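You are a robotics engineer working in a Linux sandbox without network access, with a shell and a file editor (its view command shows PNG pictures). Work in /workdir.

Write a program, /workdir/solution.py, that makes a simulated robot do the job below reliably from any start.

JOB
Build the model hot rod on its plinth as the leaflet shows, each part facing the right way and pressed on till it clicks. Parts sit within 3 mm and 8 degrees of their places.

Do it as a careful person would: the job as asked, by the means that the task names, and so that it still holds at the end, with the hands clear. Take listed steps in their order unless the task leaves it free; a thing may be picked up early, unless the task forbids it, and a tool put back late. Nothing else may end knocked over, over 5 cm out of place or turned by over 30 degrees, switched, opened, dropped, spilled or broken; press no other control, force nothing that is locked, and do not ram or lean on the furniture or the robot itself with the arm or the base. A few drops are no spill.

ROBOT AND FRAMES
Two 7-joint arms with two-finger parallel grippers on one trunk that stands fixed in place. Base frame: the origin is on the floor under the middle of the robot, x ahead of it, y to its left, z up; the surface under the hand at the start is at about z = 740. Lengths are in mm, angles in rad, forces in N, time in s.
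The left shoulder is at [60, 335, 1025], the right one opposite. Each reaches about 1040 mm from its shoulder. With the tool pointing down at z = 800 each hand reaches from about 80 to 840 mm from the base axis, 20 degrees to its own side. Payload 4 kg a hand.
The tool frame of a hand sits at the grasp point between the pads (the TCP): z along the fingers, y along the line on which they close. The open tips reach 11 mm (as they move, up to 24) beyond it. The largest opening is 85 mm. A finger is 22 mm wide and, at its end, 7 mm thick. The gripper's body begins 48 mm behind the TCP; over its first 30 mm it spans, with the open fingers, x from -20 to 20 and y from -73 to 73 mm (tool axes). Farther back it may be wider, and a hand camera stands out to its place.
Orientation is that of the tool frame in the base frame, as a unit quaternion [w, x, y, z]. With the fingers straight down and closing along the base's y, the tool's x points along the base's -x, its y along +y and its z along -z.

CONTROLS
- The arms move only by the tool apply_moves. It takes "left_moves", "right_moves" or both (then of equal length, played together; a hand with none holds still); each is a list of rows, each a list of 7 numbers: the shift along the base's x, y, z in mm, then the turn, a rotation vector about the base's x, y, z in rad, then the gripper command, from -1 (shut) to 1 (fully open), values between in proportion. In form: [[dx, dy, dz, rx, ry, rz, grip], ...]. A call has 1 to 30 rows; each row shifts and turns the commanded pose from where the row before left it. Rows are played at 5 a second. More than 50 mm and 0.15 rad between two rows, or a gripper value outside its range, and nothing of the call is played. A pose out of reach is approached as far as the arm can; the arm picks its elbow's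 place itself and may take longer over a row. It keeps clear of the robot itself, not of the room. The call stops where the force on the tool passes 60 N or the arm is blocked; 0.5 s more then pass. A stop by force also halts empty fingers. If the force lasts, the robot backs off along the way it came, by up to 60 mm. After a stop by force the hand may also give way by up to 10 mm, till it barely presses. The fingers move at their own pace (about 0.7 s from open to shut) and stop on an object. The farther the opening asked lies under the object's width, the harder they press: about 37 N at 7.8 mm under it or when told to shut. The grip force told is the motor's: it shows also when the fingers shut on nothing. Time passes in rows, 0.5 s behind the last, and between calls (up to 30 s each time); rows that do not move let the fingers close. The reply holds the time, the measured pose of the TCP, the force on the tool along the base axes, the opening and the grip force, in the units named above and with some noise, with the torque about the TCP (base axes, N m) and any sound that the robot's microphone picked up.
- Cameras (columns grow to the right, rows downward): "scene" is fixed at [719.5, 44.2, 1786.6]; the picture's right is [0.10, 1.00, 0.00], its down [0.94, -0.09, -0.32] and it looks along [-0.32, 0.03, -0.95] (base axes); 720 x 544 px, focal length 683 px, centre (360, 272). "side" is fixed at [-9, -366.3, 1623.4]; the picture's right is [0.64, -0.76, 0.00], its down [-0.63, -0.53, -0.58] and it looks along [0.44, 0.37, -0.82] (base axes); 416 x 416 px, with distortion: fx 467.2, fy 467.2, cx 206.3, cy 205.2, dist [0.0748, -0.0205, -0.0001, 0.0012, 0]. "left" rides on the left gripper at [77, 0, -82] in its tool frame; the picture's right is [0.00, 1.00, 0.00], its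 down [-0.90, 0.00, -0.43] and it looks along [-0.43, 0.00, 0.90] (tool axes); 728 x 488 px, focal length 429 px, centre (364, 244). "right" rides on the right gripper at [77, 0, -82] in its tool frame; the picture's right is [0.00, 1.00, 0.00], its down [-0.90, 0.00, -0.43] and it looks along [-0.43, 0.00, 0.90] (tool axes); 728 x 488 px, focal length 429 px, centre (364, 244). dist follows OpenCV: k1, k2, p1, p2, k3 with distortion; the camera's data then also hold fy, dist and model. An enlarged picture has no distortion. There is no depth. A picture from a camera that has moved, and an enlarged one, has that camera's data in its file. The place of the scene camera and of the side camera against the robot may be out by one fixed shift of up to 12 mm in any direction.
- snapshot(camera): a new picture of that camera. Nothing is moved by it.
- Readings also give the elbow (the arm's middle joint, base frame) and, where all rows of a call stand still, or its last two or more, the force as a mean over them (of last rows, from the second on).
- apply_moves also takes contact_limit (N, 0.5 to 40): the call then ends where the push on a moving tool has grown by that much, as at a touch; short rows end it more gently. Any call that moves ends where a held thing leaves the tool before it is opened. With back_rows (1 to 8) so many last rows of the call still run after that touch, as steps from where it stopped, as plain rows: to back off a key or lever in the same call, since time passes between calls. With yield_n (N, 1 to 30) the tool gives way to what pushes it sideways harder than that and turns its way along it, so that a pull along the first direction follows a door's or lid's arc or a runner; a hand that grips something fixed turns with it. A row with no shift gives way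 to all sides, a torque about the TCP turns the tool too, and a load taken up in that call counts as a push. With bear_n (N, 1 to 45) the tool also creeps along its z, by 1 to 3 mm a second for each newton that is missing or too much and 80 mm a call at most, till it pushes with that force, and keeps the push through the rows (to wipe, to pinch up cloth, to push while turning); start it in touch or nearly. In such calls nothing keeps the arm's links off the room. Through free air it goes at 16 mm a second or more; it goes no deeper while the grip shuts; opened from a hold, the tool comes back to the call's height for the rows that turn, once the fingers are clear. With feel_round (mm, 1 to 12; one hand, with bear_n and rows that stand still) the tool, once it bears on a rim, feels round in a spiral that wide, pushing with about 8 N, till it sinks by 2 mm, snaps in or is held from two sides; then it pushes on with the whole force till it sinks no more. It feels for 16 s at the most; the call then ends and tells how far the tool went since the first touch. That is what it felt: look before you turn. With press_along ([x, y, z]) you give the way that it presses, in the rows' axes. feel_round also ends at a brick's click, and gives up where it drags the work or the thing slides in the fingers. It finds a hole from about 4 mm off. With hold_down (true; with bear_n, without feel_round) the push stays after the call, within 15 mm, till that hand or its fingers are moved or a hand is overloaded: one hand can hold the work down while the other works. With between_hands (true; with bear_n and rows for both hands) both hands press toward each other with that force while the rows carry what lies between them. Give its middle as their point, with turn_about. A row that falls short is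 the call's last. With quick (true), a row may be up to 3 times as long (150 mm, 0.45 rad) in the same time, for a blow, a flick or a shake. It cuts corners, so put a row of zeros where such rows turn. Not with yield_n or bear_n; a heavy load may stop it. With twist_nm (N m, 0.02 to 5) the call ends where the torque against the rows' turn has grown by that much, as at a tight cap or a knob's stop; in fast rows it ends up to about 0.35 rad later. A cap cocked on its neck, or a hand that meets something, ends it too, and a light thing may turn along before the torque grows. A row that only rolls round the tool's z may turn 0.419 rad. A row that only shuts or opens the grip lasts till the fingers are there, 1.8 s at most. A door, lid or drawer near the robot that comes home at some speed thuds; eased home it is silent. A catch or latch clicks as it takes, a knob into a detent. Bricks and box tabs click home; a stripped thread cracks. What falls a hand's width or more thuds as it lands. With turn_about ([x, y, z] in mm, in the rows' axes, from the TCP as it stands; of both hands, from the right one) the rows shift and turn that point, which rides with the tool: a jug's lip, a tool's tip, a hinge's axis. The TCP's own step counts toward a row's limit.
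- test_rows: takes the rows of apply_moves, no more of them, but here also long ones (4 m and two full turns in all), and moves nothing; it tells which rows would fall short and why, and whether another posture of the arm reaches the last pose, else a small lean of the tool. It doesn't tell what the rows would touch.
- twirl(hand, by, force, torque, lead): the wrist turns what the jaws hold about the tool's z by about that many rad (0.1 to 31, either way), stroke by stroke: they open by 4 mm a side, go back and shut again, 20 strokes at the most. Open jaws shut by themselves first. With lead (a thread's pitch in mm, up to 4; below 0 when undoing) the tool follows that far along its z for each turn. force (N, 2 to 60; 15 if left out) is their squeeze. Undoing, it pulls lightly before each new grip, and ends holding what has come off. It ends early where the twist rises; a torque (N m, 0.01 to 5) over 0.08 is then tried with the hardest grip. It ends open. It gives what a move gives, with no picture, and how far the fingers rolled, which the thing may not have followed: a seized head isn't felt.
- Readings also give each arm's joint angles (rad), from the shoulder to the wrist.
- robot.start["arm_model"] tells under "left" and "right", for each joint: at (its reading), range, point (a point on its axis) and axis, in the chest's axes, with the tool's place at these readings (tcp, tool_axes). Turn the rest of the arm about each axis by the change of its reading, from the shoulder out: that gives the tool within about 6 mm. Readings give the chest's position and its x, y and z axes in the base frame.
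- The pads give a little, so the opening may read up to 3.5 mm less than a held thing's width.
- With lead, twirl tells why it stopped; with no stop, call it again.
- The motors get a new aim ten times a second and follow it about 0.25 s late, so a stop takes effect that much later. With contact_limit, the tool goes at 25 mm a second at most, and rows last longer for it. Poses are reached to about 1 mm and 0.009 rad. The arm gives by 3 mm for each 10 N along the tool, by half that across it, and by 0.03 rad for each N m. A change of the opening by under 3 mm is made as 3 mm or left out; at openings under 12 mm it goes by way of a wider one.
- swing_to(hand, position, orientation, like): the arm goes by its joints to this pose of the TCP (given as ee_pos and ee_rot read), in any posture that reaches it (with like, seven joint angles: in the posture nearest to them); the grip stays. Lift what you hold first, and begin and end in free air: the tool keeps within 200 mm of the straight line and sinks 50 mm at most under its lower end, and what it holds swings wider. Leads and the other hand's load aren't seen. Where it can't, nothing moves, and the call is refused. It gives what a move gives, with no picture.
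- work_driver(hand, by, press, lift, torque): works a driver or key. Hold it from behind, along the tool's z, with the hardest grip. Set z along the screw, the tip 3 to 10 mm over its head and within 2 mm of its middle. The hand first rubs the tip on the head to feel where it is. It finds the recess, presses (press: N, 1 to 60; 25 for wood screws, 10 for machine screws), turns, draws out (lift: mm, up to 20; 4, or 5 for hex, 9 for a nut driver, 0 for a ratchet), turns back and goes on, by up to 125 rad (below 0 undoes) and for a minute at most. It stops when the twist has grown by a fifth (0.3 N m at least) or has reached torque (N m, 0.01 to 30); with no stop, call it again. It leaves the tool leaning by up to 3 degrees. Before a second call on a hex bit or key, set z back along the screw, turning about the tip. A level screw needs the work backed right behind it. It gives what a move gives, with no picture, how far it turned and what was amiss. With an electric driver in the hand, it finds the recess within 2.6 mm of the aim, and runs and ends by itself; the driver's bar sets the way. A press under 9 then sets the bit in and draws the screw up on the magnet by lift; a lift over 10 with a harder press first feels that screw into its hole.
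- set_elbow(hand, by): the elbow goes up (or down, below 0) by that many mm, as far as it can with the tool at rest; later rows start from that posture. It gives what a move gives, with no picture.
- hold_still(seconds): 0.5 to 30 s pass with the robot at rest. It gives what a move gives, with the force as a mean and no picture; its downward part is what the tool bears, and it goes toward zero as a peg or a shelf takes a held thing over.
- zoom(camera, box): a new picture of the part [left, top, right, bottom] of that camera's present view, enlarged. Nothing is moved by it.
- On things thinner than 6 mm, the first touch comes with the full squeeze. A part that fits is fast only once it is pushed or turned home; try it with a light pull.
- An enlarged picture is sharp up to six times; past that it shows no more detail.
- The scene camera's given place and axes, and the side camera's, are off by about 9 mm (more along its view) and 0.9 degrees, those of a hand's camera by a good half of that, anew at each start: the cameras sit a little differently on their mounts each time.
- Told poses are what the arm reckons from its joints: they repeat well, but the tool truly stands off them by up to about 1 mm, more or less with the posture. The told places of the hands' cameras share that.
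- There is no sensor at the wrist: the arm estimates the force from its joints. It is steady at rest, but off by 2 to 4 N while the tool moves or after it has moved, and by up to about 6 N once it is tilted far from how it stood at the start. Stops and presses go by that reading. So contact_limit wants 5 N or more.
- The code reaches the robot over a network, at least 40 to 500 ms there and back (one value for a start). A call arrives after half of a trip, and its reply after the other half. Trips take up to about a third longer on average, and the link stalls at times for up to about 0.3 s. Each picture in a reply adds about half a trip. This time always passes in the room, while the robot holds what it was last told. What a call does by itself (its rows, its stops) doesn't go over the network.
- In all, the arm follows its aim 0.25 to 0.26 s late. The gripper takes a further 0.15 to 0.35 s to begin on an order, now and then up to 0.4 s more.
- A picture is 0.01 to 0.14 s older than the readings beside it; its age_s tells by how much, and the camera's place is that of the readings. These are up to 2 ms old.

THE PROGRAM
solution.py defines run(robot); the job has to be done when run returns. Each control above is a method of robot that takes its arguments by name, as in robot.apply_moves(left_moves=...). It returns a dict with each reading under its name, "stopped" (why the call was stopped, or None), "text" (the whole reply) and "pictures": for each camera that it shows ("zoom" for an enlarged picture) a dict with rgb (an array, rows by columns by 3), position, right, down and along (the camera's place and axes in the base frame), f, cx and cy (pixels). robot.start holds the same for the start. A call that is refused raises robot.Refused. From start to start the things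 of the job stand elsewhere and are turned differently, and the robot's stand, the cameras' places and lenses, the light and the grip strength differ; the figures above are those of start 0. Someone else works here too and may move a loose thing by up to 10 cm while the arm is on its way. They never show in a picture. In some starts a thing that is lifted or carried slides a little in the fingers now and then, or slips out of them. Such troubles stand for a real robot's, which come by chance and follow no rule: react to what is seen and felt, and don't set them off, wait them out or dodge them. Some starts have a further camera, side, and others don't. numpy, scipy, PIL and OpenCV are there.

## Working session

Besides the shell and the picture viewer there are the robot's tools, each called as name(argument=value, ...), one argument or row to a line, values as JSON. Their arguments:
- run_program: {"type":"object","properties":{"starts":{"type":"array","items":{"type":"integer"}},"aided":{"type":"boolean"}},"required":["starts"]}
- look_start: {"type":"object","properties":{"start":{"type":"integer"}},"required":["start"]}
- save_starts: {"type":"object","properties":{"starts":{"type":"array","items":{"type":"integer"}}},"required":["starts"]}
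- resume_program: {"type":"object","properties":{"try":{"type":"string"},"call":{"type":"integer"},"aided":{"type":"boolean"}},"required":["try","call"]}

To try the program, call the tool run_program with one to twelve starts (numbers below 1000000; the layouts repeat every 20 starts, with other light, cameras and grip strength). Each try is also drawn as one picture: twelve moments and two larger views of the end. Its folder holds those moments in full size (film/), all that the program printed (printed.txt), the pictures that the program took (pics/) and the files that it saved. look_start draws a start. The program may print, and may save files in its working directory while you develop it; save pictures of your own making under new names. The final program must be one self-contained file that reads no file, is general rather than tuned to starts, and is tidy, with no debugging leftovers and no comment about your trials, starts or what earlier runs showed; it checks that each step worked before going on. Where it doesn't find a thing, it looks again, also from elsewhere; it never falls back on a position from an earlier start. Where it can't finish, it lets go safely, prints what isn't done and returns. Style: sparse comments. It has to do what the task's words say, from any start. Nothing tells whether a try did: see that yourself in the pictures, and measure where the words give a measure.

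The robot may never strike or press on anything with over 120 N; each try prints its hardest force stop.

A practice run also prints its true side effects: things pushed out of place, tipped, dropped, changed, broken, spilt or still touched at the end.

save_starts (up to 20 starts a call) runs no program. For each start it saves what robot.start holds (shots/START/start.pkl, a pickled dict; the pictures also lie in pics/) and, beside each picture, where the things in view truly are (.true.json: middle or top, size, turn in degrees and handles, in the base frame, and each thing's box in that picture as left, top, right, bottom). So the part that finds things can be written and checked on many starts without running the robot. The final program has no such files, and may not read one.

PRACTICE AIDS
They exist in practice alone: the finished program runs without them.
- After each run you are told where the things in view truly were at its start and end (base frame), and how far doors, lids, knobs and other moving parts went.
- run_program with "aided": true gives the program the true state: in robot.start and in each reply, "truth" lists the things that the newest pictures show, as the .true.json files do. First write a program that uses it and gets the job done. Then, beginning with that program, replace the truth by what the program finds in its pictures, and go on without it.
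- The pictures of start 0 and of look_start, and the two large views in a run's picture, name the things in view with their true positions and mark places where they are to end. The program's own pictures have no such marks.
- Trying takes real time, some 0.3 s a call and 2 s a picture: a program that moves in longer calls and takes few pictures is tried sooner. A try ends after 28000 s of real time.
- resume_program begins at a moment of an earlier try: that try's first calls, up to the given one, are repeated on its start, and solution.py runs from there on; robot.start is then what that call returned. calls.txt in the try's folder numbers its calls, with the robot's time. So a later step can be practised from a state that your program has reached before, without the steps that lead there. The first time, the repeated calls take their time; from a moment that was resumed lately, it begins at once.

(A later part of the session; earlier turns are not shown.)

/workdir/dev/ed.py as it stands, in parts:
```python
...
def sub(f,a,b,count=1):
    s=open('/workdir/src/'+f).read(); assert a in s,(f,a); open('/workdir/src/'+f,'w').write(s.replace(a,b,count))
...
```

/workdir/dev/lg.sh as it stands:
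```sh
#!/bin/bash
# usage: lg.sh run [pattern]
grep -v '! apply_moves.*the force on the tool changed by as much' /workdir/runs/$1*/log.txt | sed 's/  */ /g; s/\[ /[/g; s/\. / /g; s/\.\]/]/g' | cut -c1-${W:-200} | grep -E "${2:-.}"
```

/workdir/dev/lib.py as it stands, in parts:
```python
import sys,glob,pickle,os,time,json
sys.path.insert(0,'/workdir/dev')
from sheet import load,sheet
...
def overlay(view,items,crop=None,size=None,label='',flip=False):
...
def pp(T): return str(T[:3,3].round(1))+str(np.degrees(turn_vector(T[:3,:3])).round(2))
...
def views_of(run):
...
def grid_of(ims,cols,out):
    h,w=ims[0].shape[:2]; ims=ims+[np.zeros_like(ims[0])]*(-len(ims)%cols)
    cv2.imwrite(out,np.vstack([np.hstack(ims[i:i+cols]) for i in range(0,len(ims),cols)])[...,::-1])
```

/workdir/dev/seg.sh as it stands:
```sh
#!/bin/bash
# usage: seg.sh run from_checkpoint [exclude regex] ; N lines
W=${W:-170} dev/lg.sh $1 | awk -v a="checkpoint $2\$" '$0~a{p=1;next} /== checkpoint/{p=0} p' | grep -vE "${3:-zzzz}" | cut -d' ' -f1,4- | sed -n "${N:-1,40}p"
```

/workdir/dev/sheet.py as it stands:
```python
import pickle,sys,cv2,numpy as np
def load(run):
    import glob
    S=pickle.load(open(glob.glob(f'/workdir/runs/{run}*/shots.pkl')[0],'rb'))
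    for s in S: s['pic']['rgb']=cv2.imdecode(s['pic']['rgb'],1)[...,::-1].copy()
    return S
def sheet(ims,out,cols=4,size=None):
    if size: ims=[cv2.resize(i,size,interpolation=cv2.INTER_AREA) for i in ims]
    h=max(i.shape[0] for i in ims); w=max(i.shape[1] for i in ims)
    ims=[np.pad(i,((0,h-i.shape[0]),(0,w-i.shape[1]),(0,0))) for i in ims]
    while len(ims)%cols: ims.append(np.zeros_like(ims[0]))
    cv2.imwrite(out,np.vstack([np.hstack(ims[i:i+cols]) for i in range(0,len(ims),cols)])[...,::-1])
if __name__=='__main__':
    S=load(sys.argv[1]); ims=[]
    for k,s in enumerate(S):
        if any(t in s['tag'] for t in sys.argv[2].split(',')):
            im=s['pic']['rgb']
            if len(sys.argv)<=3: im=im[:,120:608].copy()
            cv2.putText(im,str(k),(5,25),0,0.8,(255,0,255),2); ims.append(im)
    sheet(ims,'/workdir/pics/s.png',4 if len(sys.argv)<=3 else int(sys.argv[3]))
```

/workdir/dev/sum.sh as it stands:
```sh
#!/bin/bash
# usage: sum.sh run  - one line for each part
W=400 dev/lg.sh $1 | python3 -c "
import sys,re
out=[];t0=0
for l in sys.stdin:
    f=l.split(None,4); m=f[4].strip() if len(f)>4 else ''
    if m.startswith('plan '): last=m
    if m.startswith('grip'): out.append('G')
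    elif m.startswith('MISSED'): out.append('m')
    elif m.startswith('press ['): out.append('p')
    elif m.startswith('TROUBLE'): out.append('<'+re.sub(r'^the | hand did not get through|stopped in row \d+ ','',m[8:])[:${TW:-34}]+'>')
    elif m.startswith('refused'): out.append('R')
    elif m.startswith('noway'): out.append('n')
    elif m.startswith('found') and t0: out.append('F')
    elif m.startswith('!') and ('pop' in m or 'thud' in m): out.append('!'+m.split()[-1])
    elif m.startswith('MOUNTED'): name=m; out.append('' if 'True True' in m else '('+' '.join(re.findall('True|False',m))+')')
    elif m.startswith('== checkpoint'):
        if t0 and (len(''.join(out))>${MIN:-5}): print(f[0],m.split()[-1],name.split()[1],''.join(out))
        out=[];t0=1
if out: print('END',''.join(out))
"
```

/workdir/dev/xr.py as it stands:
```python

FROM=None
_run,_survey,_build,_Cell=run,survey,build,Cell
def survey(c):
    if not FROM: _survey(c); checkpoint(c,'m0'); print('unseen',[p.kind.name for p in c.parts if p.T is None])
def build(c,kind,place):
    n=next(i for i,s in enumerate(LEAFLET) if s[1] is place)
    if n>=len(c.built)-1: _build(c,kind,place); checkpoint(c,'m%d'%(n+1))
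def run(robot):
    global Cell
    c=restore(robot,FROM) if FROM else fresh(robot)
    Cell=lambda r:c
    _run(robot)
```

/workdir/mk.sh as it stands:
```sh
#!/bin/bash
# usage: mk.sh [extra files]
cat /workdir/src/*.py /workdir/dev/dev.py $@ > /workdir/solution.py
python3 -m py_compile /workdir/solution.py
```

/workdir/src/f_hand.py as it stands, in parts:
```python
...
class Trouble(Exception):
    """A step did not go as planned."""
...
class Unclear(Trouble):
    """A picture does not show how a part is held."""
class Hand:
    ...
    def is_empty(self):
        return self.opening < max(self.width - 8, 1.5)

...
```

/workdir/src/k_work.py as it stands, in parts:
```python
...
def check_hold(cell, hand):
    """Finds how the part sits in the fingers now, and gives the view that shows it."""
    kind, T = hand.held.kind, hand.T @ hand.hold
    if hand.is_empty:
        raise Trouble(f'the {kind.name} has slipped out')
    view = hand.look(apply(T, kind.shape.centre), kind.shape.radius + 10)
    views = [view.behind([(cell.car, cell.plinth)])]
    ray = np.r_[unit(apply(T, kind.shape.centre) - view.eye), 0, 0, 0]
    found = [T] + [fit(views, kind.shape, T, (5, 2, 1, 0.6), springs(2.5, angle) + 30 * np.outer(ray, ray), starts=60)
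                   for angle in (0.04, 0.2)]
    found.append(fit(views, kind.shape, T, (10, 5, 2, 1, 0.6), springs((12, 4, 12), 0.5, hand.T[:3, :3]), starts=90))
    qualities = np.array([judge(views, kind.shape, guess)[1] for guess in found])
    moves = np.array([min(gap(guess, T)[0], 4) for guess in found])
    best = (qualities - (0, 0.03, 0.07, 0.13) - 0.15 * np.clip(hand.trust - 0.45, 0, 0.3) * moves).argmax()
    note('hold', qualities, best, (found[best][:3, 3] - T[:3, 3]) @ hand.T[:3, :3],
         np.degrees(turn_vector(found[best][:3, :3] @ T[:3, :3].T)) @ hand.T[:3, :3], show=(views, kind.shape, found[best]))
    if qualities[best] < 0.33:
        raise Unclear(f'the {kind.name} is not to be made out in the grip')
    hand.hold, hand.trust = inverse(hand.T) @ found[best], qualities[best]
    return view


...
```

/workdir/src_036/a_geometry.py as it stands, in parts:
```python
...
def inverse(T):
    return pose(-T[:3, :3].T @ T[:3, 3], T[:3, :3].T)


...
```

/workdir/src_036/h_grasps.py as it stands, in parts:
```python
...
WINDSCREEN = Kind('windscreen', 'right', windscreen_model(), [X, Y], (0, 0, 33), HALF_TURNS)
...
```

View /workdir/pics/sf.png

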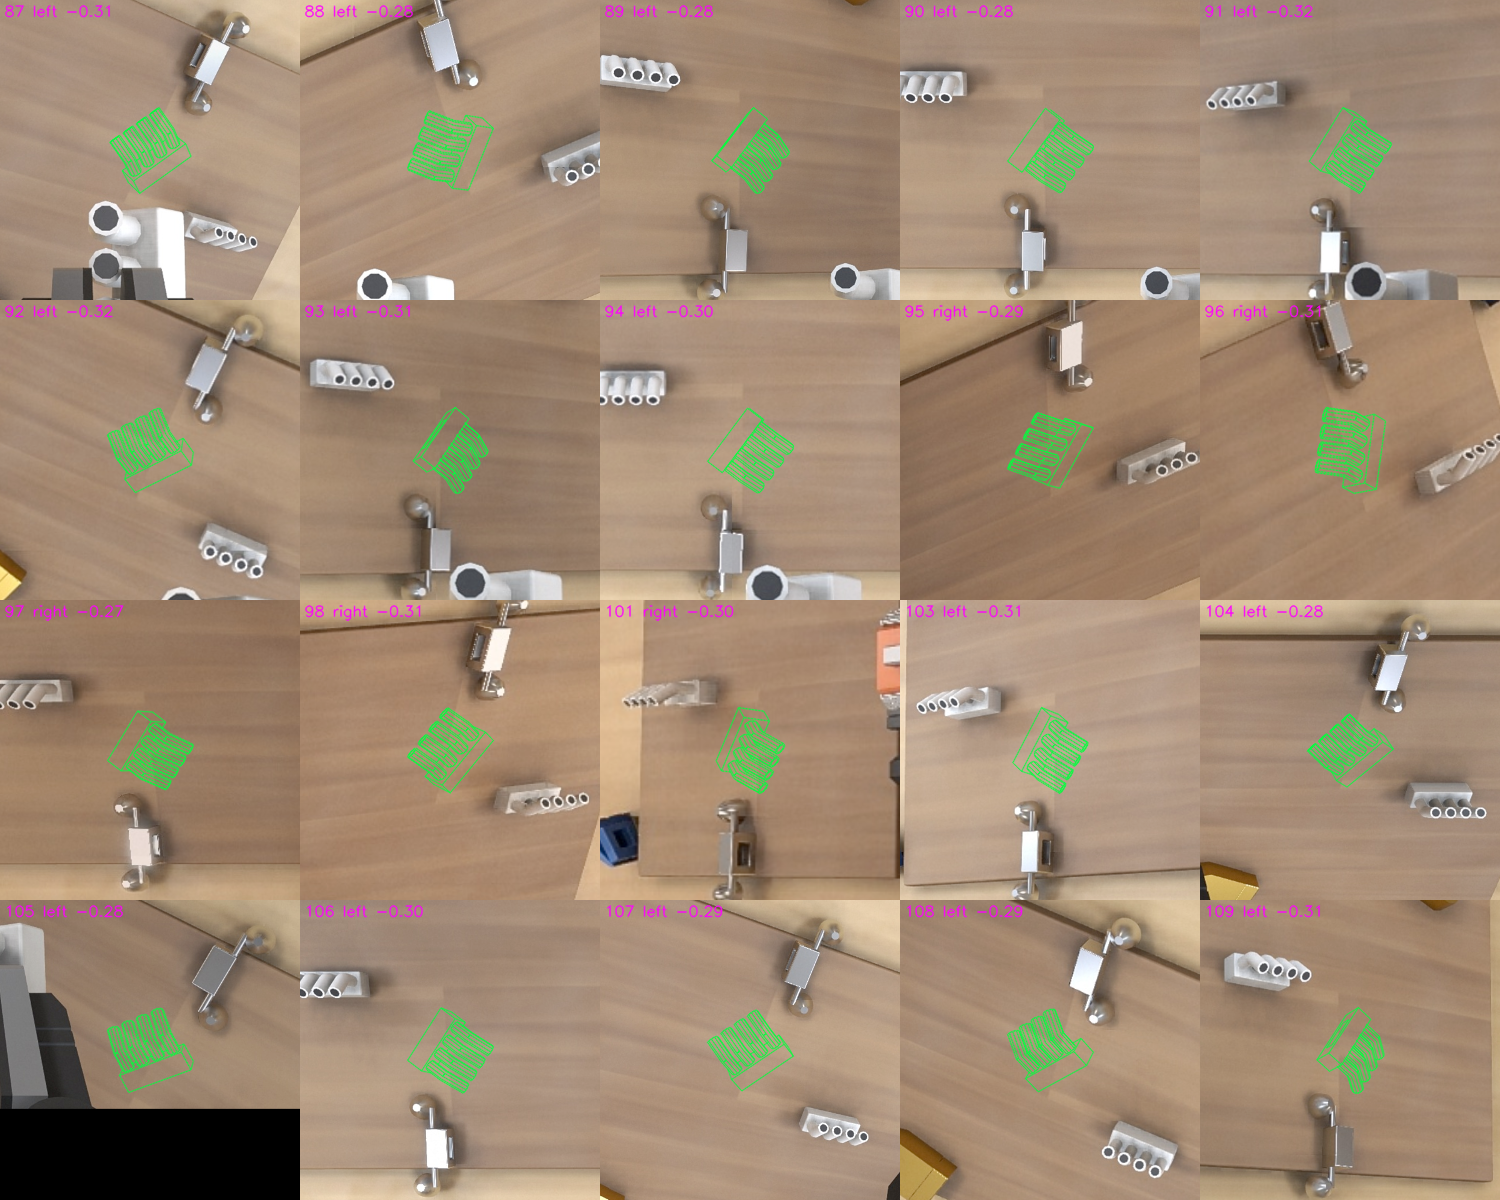

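```bash
cd /workdir; cat > /tmp/s3.py <<'EOF'
import sys; sys.path.insert(0,'/workdir/dev')
from lib import *
get,R,F=views_of('040_start300')
print([(k,R[k]['opening']) for k in (87,88,104,110)])
EOF
python3 /tmp/s3.py; grep -h -B2 'slipped out' runs/0[2-4]*/log.txt | cut -c1-140 | tail -30; grep -n is_empty src/*.py
cat > /tmp/e3.py <<'EOF'
import sys; sys.path.insert(0,'/workdir/dev')
from ed import *
sub('f_hand.py',"return self.opening < max(self.width - 8, 1.5)","return self.opening < 1.5")
sub('k_work.py',"""        raise Trouble(f'the {kind.name} has slipped out')
""","""        raise Trouble(f'the {kind.name} has slipped out')
    if abs(hand.opening - hand.width) > 7:
        raise Unclear(f'the {kind.name} has tumbled in the grip')
""")
EOF
python3 /tmp/e3.py
```

```text
[(87, 6.1), (88, 6.1), (104, 6.1), (110, 6.1)]
1363 t2506 r1301 v195 grip 22.00 21.40 32.40 [ 1.7  1.4 -1. ]
1366 t2508 r1305 v195    ! swing_to stopped (left hand): the held thing left the tool; the commanded pose is now the measured one thud
1370 t2524 r1309 v195 TROUBLE the headlamp bar has slipped out
--
1831 t3288 r1772 v302    ! apply_moves stopped in row 3 (right hand): the held thing left the tool; the commanded pose is now the measured o
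1832 t3290 r1773 v302 carry 2 [  63. -299.  170.] [107. -64. 262.]
1834 t3295 r1775 v302 TROUBLE the roll bar has slipped out
--
558 t995 r629 v87 grip 31.30 31.10 35.50 [-0.3 -0.5 -0.2]
560 t998 r631 v87 carry 3 [-189.   13.  124.] [-32. 357. 209.]
563 t1010 r636 v87 TROUBLE the exhaust has slipped out 
src/f_hand.py:63:    def is_empty(self):
src/k_work.py:55:    if hand.is_empty:
src/m_run.py:64:        if hand.held and hand.is_empty:
```

```bash
cd /workdir; sed -i "s/    elif m.startswith('refused')/    elif m.startswith('on peg'): out.append('?')\n    elif m.startswith('refused')/" dev/sum.sh; ./mk.sh dev/xr.py; rm -rf src_040; cp -r src src_041; rm -rf runs/0[0-2]*/pics runs/03[0-8]*/pics; du -sh runs
```

```text
5.2G	runs
```

run_program(
  starts=[309,310,312,313,314,315,316],
)

```text
start 309: the program ran to its end; ended at 2292 s after 1292 calls; force stops 0; side effects: none; picture: runs/041_start309/film.png
truly, at the start (base frame, mm): chassis plinth middle [427.0, 29.0, 767.0], turned 173.0 degrees; narrow wheel middle [292.0, 332.0, 768.0], turned -94.0 degrees; narrow wheel middle [286.0, 242.0, 768.0], turned -94.0 degrees; wide wheel middle [288.0, -181.0, 773.0], turned -89.0 degrees; wide wheel middle [289.0, -271.0, 773.0], turned -89.0 degrees; engine block middle [379.0, 254.0, 766.0], turned -36.0 degrees; ribbed blower middle [520.0, 333.0, 758.0], turned 11.0 degrees; air scoop middle [535.0, 505.0, 751.0], turned 139.0 degrees; radiator middle [458.0, 324.0, 754.0], turned -32.0 degrees; headlamp bar middle [551.0, 248.0, 754.0], turned 26.0 degrees; exhaust stack middle [494.0, 425.0, 755.0], turned 66.0 degrees; exhaust stack middle [543.0, 415.0, 765.0], turned -90.0 degrees; car body middle [430.0, -155.0, 766.0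], turned -90.0 degrees; bucket seat middle [515.0, -260.0, 759.0], turned -143.0 degrees; bucket seat middle [415.0, -278.0, 759.0], turned -169.0 degrees; steering column middle [542.0, -321.0, 758.0], turned -20.0 degrees
truly, at the end (base frame, mm): chassis plinth middle [428.0, 29.0, 767.0], turned 173.0 degrees; narrow wheel middle [510.0, -23.0, 777.0], turned -7.0 degrees; narrow wheel middle [520.0, 61.0, 777.0], turned -7.0 degrees; wide wheel middle [357.0, 82.0, 782.0], turned 173.0 degrees; wide wheel middle [347.0, -5.0, 782.0], turned 173.0 degrees; engine block middle [472.0, 24.0, 806.0], turned 173.0 degrees; ribbed blower middle [480.0, 23.0, 828.0], turned 174.0 degrees; air scoop middle [476.0, 24.0, 842.0], turned 173.0 degrees; radiator middle [514.0, 19.0, 811.0], turned 173.0 degrees; headlamp bar middle [531.0, 17.0, 800.0], turned 173.0 degrees; exhaust stack middle [479.0, 57.0, 805.0], turned -7.0 degrees; exhaust stack middle [471.0, -10.0, 805.0], turned 173.0 degrees; car body middle [402.0, 33.0, 807.0], turned 173.0 degrees; bucket seat middle [384.0, 22.0, 819.0], turned 173.0 degrees; bucket seat middle [387.0, 47.0, 819.0], turned 174.0 degrees; steering column middle [416.0, 44.0, 819.0], turned 173.0 degrees
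unseen []
The hot rod is built.

start 310: the program ran to its end; ended at 2449 s after 1337 calls; force stops 0; side effects: none; picture: runs/041_start310/film.png
truly, at the start (base frame, mm): chassis plinth middle [449.0, 15.0, 767.0], turned 15.0 degrees; narrow wheel middle [301.0, 325.0, 768.0], turned -92.0 degrees; narrow wheel middle [297.0, 235.0, 768.0], turned -92.0 degrees; wide wheel middle [311.0, -208.0, 773.0], turned -90.0 degrees; wide wheel middle [311.0, -298.0, 773.0], turned -90.0 degrees; engine block middle [389.0, 183.0, 766.0], turned 149.0 degrees; ribbed blower middle [534.0, 158.0, 758.0], turned 16.0 degrees; air scoop middle [610.0, 355.0, 747.0], turned 76.0 degrees; radiator middle [565.0, 216.0, 754.0], turned 66.0 degrees; headlamp bar middle [440.0, 272.0, 754.0], turned 75.0 degrees; exhaust stack middle [444.0, 318.0, 755.0], turned -9.0 degrees; exhaust stack middle [350.0, 335.0, 747.0], turned -16.0 degrees; car body middle [414.0, -207.0, 766.0], turned 8.0 degrees; bucket seat middle [395.0, -363.0, 759.0], turned 98.0 degrees; bucket seat middle [518.0, -404.0, 759.0], turned -158.0 degrees; steering column middle [401.0, -447.0, 748.0], turned 174.0 degrees
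truly, at the end (base frame, mm): chassis plinth middle [449.0, 15.0, 767.0], turned 14.0 degrees; narrow wheel middle [375.0, -48.0, 777.0], turned 14.0 degrees; narrow wheel middle [354.0, 34.0, 777.0], turned 14.0 degrees; wide wheel middle [534.0, -9.0, 782.0], turned 14.0 degrees; wide wheel middle [512.0, 77.0, 782.0], turned 14.0 degrees; engine block middle [406.0, 4.0, 806.0], turned 14.0 degrees; ribbed blower middle [398.0, 2.0, 828.0], turned 14.0 degrees; air scoop middle [402.0, 3.0, 842.0], turned 14.0 degrees; radiator middle [365.0, -7.0, 811.0], turned 15.0 degrees; headlamp bar middle [349.0, -11.0, 800.0], turned 14.0 degrees; exhaust stack middle [395.0, 36.0, 805.0], turned 14.0 degrees; exhaust stack middle [411.0, -29.0, 805.0], turned -166.0 degrees; car body middle [475.0, 21.0, 807.0], turned 14.0 degrees; bucket seat middle [487.0, 38.0, 819.0], turned 14.0 degrees; bucket seat middle [493.0, 13.0, 819.0], turned 15.0 degrees; steering column middle [466.0, 6.0, 819.0], turned 14.0 degrees
unseen []
The hot rod is built.

start 312: the program ran to its end; ended at 2368 s after 1354 calls; force stops 0; side effects: none; picture: runs/041_start312/film.png
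truly, at the start (base frame, mm): chassis plinth middle [495.0, 28.0, 767.0], turned -30.0 degrees; narrow wheel middle [343.0, 306.0, 768.0], turned -90.0 degrees; narrow wheel middle [343.0, 216.0, 768.0], turned -90.0 degrees; wide wheel middle [338.0, -167.0, 773.0], turned -92.0 degrees; wide wheel middle [336.0, -257.0, 773.0], turned -92.0 degrees; engine block middle [441.0, 288.0, 766.0], turned 163.0 degrees; ribbed blower middle [526.0, 324.0, 758.0], turned 161.0 degrees; air scoop middle [510.0, 443.0, 752.0], turned -53.0 degrees; radiator middle [556.0, 187.0, 754.0], turned -101.0 degrees; headlamp bar middle [527.0, 264.0, 754.0], turned 137.0 degrees; exhaust stack middle [544.0, 384.0, 755.0], turned -172.0 degrees; exhaust stack middle [595.0, 384.0, 755.0], turned 77.0 degrees; car body middle [443.0, -209.0, 766.0], turned -67.0 degrees; bucket seat middle [438.0, -366.0, 759.0], turned 38.0 degrees; bucket seat middle [564.0, -339.0, 759.0], turned -177.0 degrees; steering column middle [491.0, -430.0, 750.0], turned 121.0 degrees
truly, at the end (base frame, mm): chassis plinth middle [493.0, 31.0, 767.0], turned -30.0 degrees; narrow wheel middle [396.0, 38.0, 777.0], turned -30.0 degrees; narrow wheel middle [438.0, 111.0, 777.0], turned -30.0 degrees; wide wheel middle [537.0, -45.0, 782.0], turned -30.0 degrees; wide wheel middle [581.0, 31.0, 782.0], turned -30.0 degrees; engine block middle [454.0, 53.0, 806.0], turned -30.0 degrees; ribbed blower middle [447.0, 57.0, 828.0], turned -30.0 degrees; air scoop middle [450.0, 55.0, 842.0], turned -30.0 degrees; radiator middle [418.0, 74.0, 811.0], turned -30.0 degrees; headlamp bar middle [403.0, 82.0, 800.0], turned -30.0 degrees; exhaust stack middle [468.0, 84.0, 805.0], turned -30.0 degrees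; exhaust stack middle [435.0, 25.0, 805.0], turned 150.0 degrees; car body middle [516.0, 18.0, 807.0], turned -30.0 degrees; bucket seat middle [523.0, -1.0, 819.0], turned -30.0 degrees; bucket seat middle [536.0, 21.0, 819.0], turned -29.0 degrees; steering column middle [499.0, 13.0, 819.0], turned -30.0 degrees
unseen []
The hot rod is built.

start 313: the program ran to its end; ended at 2473 s after 1473 calls; force stops 0; side effects: none; picture: runs/041_start313/film.png
truly, at the start (base frame, mm): chassis plinth middle [435.0, 79.0, 767.0], turned 169.0 degrees; narrow wheel middle [299.0, 366.0, 768.0], turned -84.0 degrees; narrow wheel middle [308.0, 277.0, 768.0], turned -84.0 degrees; wide wheel middle [289.0, -129.0, 773.0], turned -92.0 degrees; wide wheel middle [286.0, -219.0, 773.0], turned -92.0 degrees; engine block middle [566.0, 359.0, 766.0], turned 166.0 degrees; ribbed blower middle [358.0, 332.0, 750.0], turned 96.0 degrees; air scoop middle [411.0, 468.0, 757.0], turned 13.0 degrees; radiator middle [446.0, 376.0, 754.0], turned 93.0 degrees; headlamp bar middle [493.0, 352.0, 754.0], turned 24.0 degrees; exhaust stack middle [355.0, 408.0, 749.0], turned -154.0 degrees; exhaust stack middle [543.0, 415.0, 765.0], turned -90.0 degrees; car body middle [429.0, -142.0, 766.0], turned -90.0 degrees; bucket seat middle [457.0, -266.0, 759.0], turned -81.0 degrees; bucket seat middle [415.0, -336.0, 759.0], turned 72.0 degrees; steering column middle [530.0, -307.0, 758.0], turned -117.0 degrees
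truly, at the end (base frame, mm): chassis plinth middle [436.0, 79.0, 767.0], turned 169.0 degrees; narrow wheel middle [515.0, 21.0, 777.0], turned -11.0 degrees; narrow wheel middle [531.0, 104.0, 777.0], turned -11.0 degrees; wide wheel middle [370.0, 137.0, 782.0], turned 169.0 degrees; wide wheel middle [353.0, 50.0, 782.0], turned 169.0 degrees; engine block middle [480.0, 71.0, 806.0], turned 169.0 degrees; ribbed blower middle [488.0, 69.0, 828.0], turned 169.0 degrees; air scoop middle [484.0, 70.0, 842.0], turned 169.0 degrees; radiator middle [522.0, 63.0, 811.0], turned 170.0 degrees; headlamp bar middle [538.0, 60.0, 800.0], turned 169.0 degrees; exhaust stack middle [490.0, 103.0, 805.0], turned -11.0 degrees; exhaust stack middle [477.0, 37.0, 805.0], turned 169.0 degrees; car body middle [411.0, 84.0, 807.0], turned 169.0 degrees; bucket seat middle [397.0, 100.0, 819.0], turned 169.0 degrees; bucket seat middle [393.0, 75.0, 819.0], turned 169.0 degrees; steering column middle [425.0, 94.0, 819.0], turned 169.0 degrees
unseen []
The hot rod is built.

start 314: the program ran to its end; ended at 2293 s after 1196 calls; force stops 0; side effects: none; picture: runs/041_start314/film.png
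truly, at the start (base frame, mm): chassis plinth middle [425.0, 12.0, 767.0], turned -64.0 degrees; narrow wheel middle [299.0, 374.0, 768.0], turned -90.0 degrees; narrow wheel middle [300.0, 284.0, 768.0], turned -90.0 degrees; wide wheel middle [316.0, -214.0, 773.0], turned -88.0 degrees; wide wheel middle [320.0, -304.0, 773.0], turned -88.0 degrees; engine block middle [437.0, 214.0, 766.0], turned 172.0 degrees; ribbed blower middle [366.0, 347.0, 758.0], turned -30.0 degrees; air scoop middle [413.0, 411.0, 757.0], turned 95.0 degrees; radiator middle [476.0, 300.0, 754.0], turned 102.0 degrees; headlamp bar middle [568.0, 255.0, 750.0], turned -3.0 degrees; exhaust stack middle [485.0, 390.0, 755.0], turned -125.0 degrees; exhaust stack middle [533.0, 369.0, 765.0], turned -93.0 degrees; car body middle [430.0, -205.0, 766.0], turned -90.0 degrees; bucket seat middle [600.0, -391.0, 755.0], turned 97.0 degrees; bucket seat middle [446.0, -392.0, 759.0], turned 1.0 degrees; steering column middle [517.0, -356.0, 758.0], turned 45.0 degrees
truly, at the end (base frame, mm): chassis plinth middle [422.0, 12.0, 767.0], turned -62.0 degrees; narrow wheel middle [344.0, 70.0, 777.0], turned -62.0 degrees; narrow wheel middle [418.0, 109.0, 777.0], turned -62.0 degrees; wide wheel middle [418.0, -76.0, 782.0], turned -62.0 degrees; wide wheel middle [496.0, -35.0, 782.0], turned -62.0 degrees; engine block middle [401.0, 51.0, 806.0], turned -63.0 degrees; ribbed blower middle [397.0, 58.0, 828.0], turned -63.0 degrees; air scoop middle [399.0, 55.0, 842.0], turned -63.0 degrees; radiator middle [382.0, 89.0, 811.0], turned -63.0 degrees; headlamp bar middle [374.0, 104.0, 800.0], turned -62.0 degrees; exhaust stack middle [429.0, 70.0, 805.0], turned -63.0 degrees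; exhaust stack middle [370.0, 39.0, 805.0], turned 118.0 degrees; car body middle [434.0, -12.0, 807.0], turned -63.0 degrees; bucket seat middle [452.0, -20.0, 819.0], turned -63.0 degrees; bucket seat middle [430.0, -31.0, 819.0], turned -62.0 degrees; steering column middle [417.0, -6.0, 819.0], turned -63.0 degrees
unseen []
The hot rod is built.

start 315: the program ran to its end; ended at 2257 s after 1275 calls; force stops 0; side effects: none; picture: runs/041_start315/film.png
truly, at the start (base frame, mm): chassis plinth middle [420.0, 108.0, 767.0], turned 20.0 degrees; narrow wheel middle [303.0, 397.0, 768.0], turned -95.0 degrees; narrow wheel middle [296.0, 308.0, 768.0], turned -95.0 degrees; wide wheel middle [294.0, -58.0, 773.0], turned -94.0 degrees; wide wheel middle [287.0, -147.0, 773.0], turned -94.0 degrees; engine block middle [368.0, 349.0, 766.0], turned 66.0 degrees; ribbed blower middle [408.0, 427.0, 758.0], turned -82.0 degrees; air scoop middle [518.0, 529.0, 752.0], turned -110.0 degrees; radiator middle [451.0, 288.0, 754.0], turned 154.0 degrees; headlamp bar middle [528.0, 324.0, 754.0], turned -102.0 degrees; exhaust stack middle [497.0, 458.0, 755.0], turned 22.0 degrees; exhaust stack middle [343.0, 473.0, 747.0], turned -13.0 degrees; car body middle [424.0, -132.0, 766.0], turned 179.0 degrees; bucket seat middle [443.0, -229.0, 759.0], turned 73.0 degrees; bucket seat middle [487.0, -239.0, 759.0], turned -53.0 degrees; steering column middle [558.0, -254.0, 758.0], turned -2.0 degrees
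truly, at the end (base frame, mm): chassis plinth middle [419.0, 108.0, 767.0], turned 20.0 degrees; narrow wheel middle [350.0, 39.0, 777.0], turned 20.0 degrees; narrow wheel middle [322.0, 118.0, 777.0], turned 20.0 degrees; wide wheel middle [475.0, 175.0, 782.0], turned -160.0 degrees; wide wheel middle [505.0, 92.0, 782.0], turned -160.0 degrees; engine block middle [377.0, 93.0, 806.0], turned 20.0 degrees; ribbed blower middle [369.0, 90.0, 828.0], turned 20.0 degrees; air scoop middle [373.0, 91.0, 842.0], turned 20.0 degrees; radiator middle [337.0, 79.0, 811.0], turned 20.0 degrees; headlamp bar middle [321.0, 73.0, 800.0], turned 21.0 degrees; exhaust stack middle [362.0, 123.0, 805.0], turned 20.0 degrees; exhaust stack middle [385.0, 60.0, 805.0], turned -160.0 degrees; car body middle [443.0, 117.0, 807.0], turned 20.0 degrees; bucket seat middle [463.0, 110.0, 819.0], turned 18.0 degrees; bucket seat middle [454.0, 134.0, 819.0], turned 19.0 degrees; steering column middle [436.0, 101.0, 819.0], turned 19.0 degrees
unseen []
The hot rod is built.

start 316: the program ran to its end; ended at 2549 s after 1479 calls; force stops 0; side effects: none; picture: runs/041_start316/film.png
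truly, at the start (base frame, mm): chassis plinth middle [491.0, 149.0, 767.0], turned -159.0 degrees; narrow wheel middle [365.0, 408.0, 768.0], turned -100.0 degrees; narrow wheel middle [349.0, 319.0, 768.0], turned -100.0 degrees; wide wheel middle [358.0, -146.0, 773.0], turned -90.0 degrees; wide wheel middle [359.0, -236.0, 773.0], turned -90.0 degrees; engine block middle [586.0, 377.0, 766.0], turned 92.0 degrees; ribbed blower middle [600.0, 299.0, 758.0], turned 162.0 degrees; air scoop middle [561.0, 524.0, 757.0], turned -58.0 degrees; radiator middle [518.0, 308.0, 754.0], turned -146.0 degrees; headlamp bar middle [489.0, 432.0, 754.0], turned 170.0 degrees; exhaust stack middle [557.0, 472.0, 755.0], turned -97.0 degrees; exhaust stack middle [387.0, 478.0, 747.0], turned -29.0 degrees; car body middle [499.0, -17.0, 763.0], turned 89.0 degrees; bucket seat middle [496.0, -267.0, 759.0], turned 145.0 degrees; bucket seat middle [584.0, -271.0, 759.0], turned 6.0 degrees; steering column middle [649.0, -283.0, 748.0], turned -91.0 degrees
truly, at the end (base frame, mm): chassis plinth middle [490.0, 148.0, 767.0], turned -159.0 degrees; narrow wheel middle [557.0, 219.0, 777.0], turned -159.0 degrees; narrow wheel middle [587.0, 140.0, 777.0], turned -159.0 degrees; wide wheel middle [403.0, 161.0, 782.0], turned -159.0 degrees; wide wheel middle [435.0, 79.0, 782.0], turned -159.0 degrees; engine block middle [532.0, 164.0, 806.0], turned -159.0 degrees; ribbed blower middle [539.0, 167.0, 828.0], turned -159.0 degrees; air scoop middle [536.0, 165.0, 842.0], turned -159.0 degrees; radiator middle [571.0, 179.0, 811.0], turned -159.0 degrees; headlamp bar middle [587.0, 185.0, 800.0], turned -159.0 degrees; exhaust stack middle [547.0, 134.0, 805.0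], turned -159.0 degrees; exhaust stack middle [523.0, 196.0, 805.0], turned 21.0 degrees; car body middle [466.0, 138.0, 807.0], turned -159.0 degrees; bucket seat middle [446.0, 144.0, 819.0], turned -159.0 degrees; bucket seat middle [456.0, 121.0, 819.0], turned -159.0 degrees; steering column middle [473.0, 155.0, 819.0], turned -160.0 degrees
unseen []
The hot rod is built.
```

```bash
cd /workdir; for s in 309 310 312 313 314 315 316; do echo "--- $s"; dev/sum.sh 041_start$s 2>&1 | cut -c1-330 | head -40; done
```

```text
--- 309
1032 m14 seat GG<right arm was stopped: stopped (ri>FGmmp
--- 310
1281 m17 tank G<tank has tumbled in the grip>Gp
--- 312
403 m5 engine <left: out of reach>Gp
1225 m16 windscreen GGp?pp(False True)<windscreen has not clicked on>p
--- 313
495 m6 exhaust <pictures of the exhaust disagree>GGp
886 m11 radiator G<left arm was stopped: stopped (lef>FGG!thud<left arm was stopped: stopped (lef>FGp
1306 m16 windscreen GG<right arm was stopped: stopped (ri>FGGp
1468 m18 roll G!thud<right arm was stopped: stopped (ri>FGp
--- 314
736 m10 headlamp GG<headlamp bar is not in the grip><headlamp bar is not where it was>FGp
--- 315
199 m1 narrow G<place of the narrow wheel is out o>Gp
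--- 316
723 m7 exhaust G!thud<left arm was stopped: stopped (lef>FFGGGp
1323 m16 windscreen Gmmmmp
1431 m17 tank GG<tank is not in the grip>Gp
```

```bash
cd /workdir; N=10,70 W=150 dev/seg.sh 041_start312 m15 'carry| car '; echo; N=1,60 W=150 dev/seg.sh 041_start316 m15 'carry| car '; echo;  N=1,14 W=150 dev/seg.sh 041_start310 m16 'xxx'
```

```text
1100 v177 grip 51.50 51.33 40.70 [-1.1 -1.3 -1.2]
1106 v178 hold [0.71 0.83 0.9 0.74] 2 [0.81 -1.09 -0.36] [2.3 4.1 1.1]
1111 v180 hold [0.8 0.83 0.84 0.66] 0 [0 0 0] [0 0 0]
1114 v181 off [0 0] [0 0 0] [0.04 -0.12 0.31] [-1.6 -3.8 0.3] tilt 4.66
1117 v181 fed 3.51 [0.2 0.1 3.5] [-2.9 -2.9 9.5]
1119 v181 fed 1.81 [0.64 0.18 1.81] [-3.2 -2.3 9.2]
1126 v181 press [12 15.2 18.3 21.5 24.7 27.9 30.7] [-6.1 -5.9 31 ] 51.50
1129 v182 hold [0.67 0.8 0.88 0.88] 2 [-1.11 -0.46 0.26] [-0.1 -4.8 -0.1]
1130 v183 on peg? [1.25 0.17 1.26] 4.62
1138 v185 sits windscreen False 0.93 [1 0.3 0.8][0 1 -0]
1140 v185 press plan 0.00 0.46 0.04
1147 v185 fed 1.37 [0.85 -1.38 1.37] [-1.4 -0.9 7.1]
1158 v185 press [10.2 11.5 14.3 17.9 21 23.7 26.6 29.9 32.8 36 39 ] [-1.9 2.3 39.2] 0.00
1166 v187 sits windscreen False 0.89 [-0.9 -0.1 0.6][-0 1 0]
1166 v187 press plan 0.00 0.13 0.04
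1172 v187 fed 1.36 [0.28 -1.55 1.36] [-0.6 0.4 8.3]
1182 v187 press [10.4 13.1 16 17.7 20.8 25.4 28.5 31.7 34.6 37.7] [-1.9 2.4 38.7] 0.00
1190 v189 sits windscreen False 0.87 [-1 0.1 0.6][0 0 0]
1190 v189 MOUNTED windscreen False True [497.2 27.1]
1190 v189 TROUBLE the windscreen has not clicked on 
1201 v192 sits windscreen False 0.75 [-0.5 0.7 0.2][-0 1 0]
1201 v192 press plan 0.00 0.33 0.07
1207 v192 fed 0.82 [0.03 -0.32 0.82] [-1 0.2 4.6]
1217 v192 ! apply_moves None snap
1217 v192 press [4.8 8.4 6.1 10.1 11.5 14.9 18 21 24.2 27.5] [-0.6 0.5 27.5] 0.00
1225 v194 sits windscreen True 0.80 [0.7 -0.2 0.1][-0 -3 -0]
1225 v194 MOUNTED windscreen True True [493.6 29.9]

1207 v196 plan windscreen right 5.74 up [-0.01 0.02 1 ] tilt 1.06 w 51.33 room 12.00 None
1215 v198 examine windscreen 0.77 (2.16 0.02) (266 265 260 253 245)
1215 v198 plan windscreen right 5.79 up [0 0 1] tilt 0.27 w 51.33 room 12.00 None
1220 v198 grip 51.50 51.33 37.80 [-2.1 -0.7 -0.8]
1226 v199 hold [0.31 0.37 0.81 0.84] 2 [0.96 -0.01 0.6 ] [3.9 1.4 -10.1]
1230 v201 hold [0.83 0.82 0.85 0.86] 0 [0 0 0] [0 0 0]
1235 v203 hold [0.7 0.88 0.94 0.93] 1 [-0.11 0.9 -0.05] [0.12 -0.1 -0.36]
1238 v204 off [0 0] [0 0 0] [-0.74 -0.11 0.02] [-3.3 -0.2 1.4] tilt 4.24
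1243 v204 fed 5.12 [-0.4 -1.4 5.1] [-4.3 -3.5 9.9]
1248 v204 fed 5.02 [-0.4 -1.3 5 ] [-3.9 -4 11 ]
1248 v204 MISSED windscreen
1251 v205 hold [0.71 0.88 0.9 0.92] 1 [-0.18 0.14 -0.18] [0.02 0.05 -0.1 ]
1254 v206 off [-1.6 0 ] [0 0 0] [0.29 -0.4 0.61] [-1.9 -0.3 2.4] tilt 4.26
1260 v206 fed 7.31 [0.5 -0.1 7.3] [-3.7 -2.9 10.5]
1266 v206 fed 7.31 [0.1 0.2 7.3] [-3.7 -4.2 11.1]
1266 v206 MISSED windscreen
1269 v207 hold [0.79 0.9 0.9 0.93] 1 [0.17 -0.11 0.14] [0.07 0 -0.09]
1272 v208 off [1.6 0 ] [0 0 0] [0.28 0.23 -0.23] [-2.4 -0.9 0.7] tilt 4.33
1277 v208 fed 5.07 [1 -0.7 5.1] [-4.4 -5.1 9.9]
1282 v208 fed 5.07 [1 -0.7 5.1] [-2.9 -4 9.6]
1282 v208 MISSED windscreen
1285 v209 hold [0.71 0.89 0.89 0.91] 1 [0.21 -0.22 0.18] [0.05 0.04 -0.06]
1288 v210 off [0 1.6] [0 0 0] [-0.3 0.54 0.62] [-2.7 -0.1 2.8] tilt 4.40
1295 v210 fed 7.62 [0 0.9 7.6] [-5 -0.4 13.3]
1301 v210 fed 7.62 [-0.2 0.1 7.6] [-3.5 -2.5 11.7]
1301 v210 MISSED windscreen
1304 v211 hold [0.53 0.84 0.9 0.9 ] 2 [-0.75 0.67 -0.26] [-2.87 -1.23 -2.23]
1307 v212 off [0 -1.6] [0 0 0] [0.15 -1.1 -0.28] [-1.8 -0.3 0.1] tilt 1.56
1309 v212 fed 4.22 [0.2 0.9 4.2] [-1.8 -1.4 9.3]
1314 v212 ! apply_moves None snap
1314 v212 press [12.1 14.9 17.6 20.6 21 ] [-4.2 -2 21.1] 50.50
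1323 v214 sits windscreen True 0.90 [-0.5 -0.2 0.2][0 -1 1]
1323 v214 MOUNTED windscreen True True [488.4 148.8]

1201 v193 plan tank right 14.96 up [-0.95 -0.25 0.18] tilt 65.05 w 42.40 room 12.00 None
1210 v195 examine tank 0.93 (2.47 0.01) (317 317 317 313 249)
1210 v195 plan tank right 13.42 up [-0.95 -0.25 0.18] tilt 65.39 w 42.40 room 10.66 None
1215 v195 grip 42.00 42.40 32.70 [0.7 -2.5 -2.7]
1217 v195 carry 3 [-48 -349 124] [131 22 212]
1223 v196 hold [0.32 0.45 0.55 0.85] 3 [-6.1 -0.3 1.8] [0.3 -4.2 0.2]
1224 v197 car 0.57 (0.57) [-0.08 -0.04 -0.09] [0.03 -0.08 -0.09]
1226 v197 TROUBLE the tank has tumbled in the grip 
1229 v197 carry 2 [30 -415 138] [96 21 213]
1234 v197 fed 15.88 [0.4 0.1 15.9] [-0.5 -0.9 5.8]
1237 v197 plan tank right 5.13 up [0 0 1] tilt 0.00 w 23.92 room 12.00 None
1245 v199 examine tank 0.89 (0.38 0.01) (332 332 331 295 295)
1245 v199 plan tank right 4.98 up [-0 -0 1] tilt 0.06 w 23.92 room 12.00 None
1250 v199 grip 24.10 23.92 32.90 [1.3 -0.5 0.7]
```

```bash
cd /workdir; cat > /tmp/ws.py <<'EOF'
import sys; sys.path.insert(0,'/workdir/dev')
from lib import *
import re
for d in sorted(glob.glob('/workdir/runs/039_*')+glob.glob('/workdir/runs/04*_*')):
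    L=open(d+'/log.txt').read().split('\n'); seg=[]; on=False
    for l in L:
        if 'checkpoint m15' in l: on=True
        if 'checkpoint m16' in l: on=False
        if on:
            t=l.split(None,4)[4].strip()
            if t.startswith('grip'): seg=['w'+t.split()[2]]
            elif t.startswith('hold'): 
                n=[float(x) for x in re.findall(r'-?\d+\.?\d*',t)]; seg.append('%s h%d %s'%(l.split()[3],n[4],np.array(n[8:11]).round(0)))
            elif t.startswith('off'): seg.append('tilt'+t.split()[-1])
            elif t.startswith('fed') and any('tilt' in s for s in seg): seg.append('f'+t.split()[1][:3])
            elif 'snap' in t: seg.append('SNAP')
    print(d.split('/')[-1],' '.join(seg)[:200])
EOF
python3 /tmp/ws.py
```

```text
039_start217 w51.33 v181 h2 [ 0.  3. -0.] v183 h2 [0. 2. 1.] tilt4.67 f3.1 f2.8 SNAP
039_start244 w51.33 v206 h2 [1. 5. 1.] v208 h2 [ 0. -4. -0.] tilt1.32 f3.4 f1.3 SNAP
039_start246 w51.33 v195 h1 [-0.  0.  0.] v197 h1 [ 0.  0. -0.] tilt0.43 f1.4 SNAP
039_start247 w51.33 v182 h1 [-0. -0.  0.] v184 h1 [-0. -0. -0.] tilt0.80 f1.2 SNAP
039_start251 w51.33 v204 h1 [0. 1. 0.] v206 h1 [-0.  0. -0.] tilt1.24 f1.8 SNAP
039_start258 w51.33 v190 h2 [-1.  2. -1.] v192 h1 [-0. -1.  0.] tilt1.65 f1.5 SNAP
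040_start300 w51.33 v269 h0 [0. 0. 0.] v271 h0 [0. 0. 0.] tilt0.26 f2.3 SNAP
040_start301 w51.33 v218 h0 [0. 0. 0.] v220 h2 [1. 1. 0.] tilt1.72 f2.2 SNAP
040_start302 w51.33 v187 h2 [1. 4. 1.] v189 h1 [-0.  0.  0.] tilt4.31 f2.5 SNAP
040_start303 w51.33 v182 h1 [ 0. -0. -0.] v184 h1 [-0. -0. -0.] tilt0.35 f1.7 SNAP
040_start305 w51.33 v189 h0 [0. 0. 0.] v191 h1 [ 0.  0. -0.] tilt0.41 f1.3 SNAP
040_start308 w51.33 v194 h1 [ 0. -0. -0.] v196 h2 [-0.  4. -0.] tilt3.61 f2.2 SNAP
040_start319 w51.33 v201 h2 [ 2.  1. -7.] v203 h1 [ 0. -0. -0.] v205 h1 [-0. -0.  0.] tilt2.39 f3.1 f3.1 SNAP
041_start309 w51.33 v185 h1 [-0. -0. -0.] v187 h1 [-0.  0.  0.] tilt0.23 f1.9 SNAP
041_start310 w51.33 v188 h1 [ 0.  1. -0.] v190 h1 [ 0.  0. -0.] tilt0.94 f1.9 SNAP
041_start312 w51.33 v178 h2 [2. 4. 1.] v180 h0 [0. 0. 0.] tilt4.66 f3.5 f1.8 v182 h2 [-0. -5. -0.] f1.3 f1.3 f0.8 SNAP
041_start313 w51.33 v210 h1 [ 0.  0. -0.] v212 h1 [-0.  0.  0.] tilt37.80 f2.0 SNAP
041_start314 w51.33 v177 h1 [ 0.  1. -0.] v179 h0 [0. 0. 0.] tilt0.72 f2.1 SNAP
041_start315 w51.33 v181 h1 [ 0. -0. -0.] v183 h1 [-0. -0. -0.] tilt0.42 f1.4 SNAP
041_start316 w51.33 v199 h2 [  4.   1. -10.] v201 h0 [0. 0. 0.] v203 h1 [ 0. -0. -0.] tilt4.24 f5.1 f5.0 v205 h1 [ 0.  0. -0.] tilt4.26 f7.3 f7.3 v207 h1 [ 0.  0. -0.] tilt4.33 f5.0 f5.0 v209 h1 [ 0.  0. -0.] tilt
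```

```bash
cd /workdir; cat > /tmp/s4.py <<'EOF'
import sys; sys.path.insert(0,'/workdir/dev')
from lib import *
ims=[]
for run,k in (('041_start312',177),('040_start302',186),('041_start316',202)):
    get,R,F=views_of(run); v=get(k); T=[f[3] for f in F if f[0]=='hold' and k in f[1]][0]; T0=v.tool@v.rec['held'][1]
    ims+=[overlay(v,[(WINDSCREEN.shape,T0)],1.15,640,f'{k} before'),overlay(v,[(WINDSCREEN.shape,T)],1.15,640,f'{k} fit')]
    print(pp(inverse(v.tool)@T0),pp(inverse(v.tool)@T))
grid_of([im[120:520] for im in ims],2,'/workdir/pics/sf.png')
EOF
python3 /tmp/s4.py
```

```text
[-2.2  0.3 27.4][  0.27 179.97  -0.23] [-1.2 -0.4 27.4][   1.39 -175.86   -3.27]
[-2.4  0.4 26.7][  0.22 179.95  -0.08] [-2.4  0.3 26.3][   0.95 -176.06   -1.36]
[ 3.3 -0.2 27.9][-175.39   15.54    1.9 ] [ 3.2 -0.4 27.9][-175.2    16.08    1.74]
```

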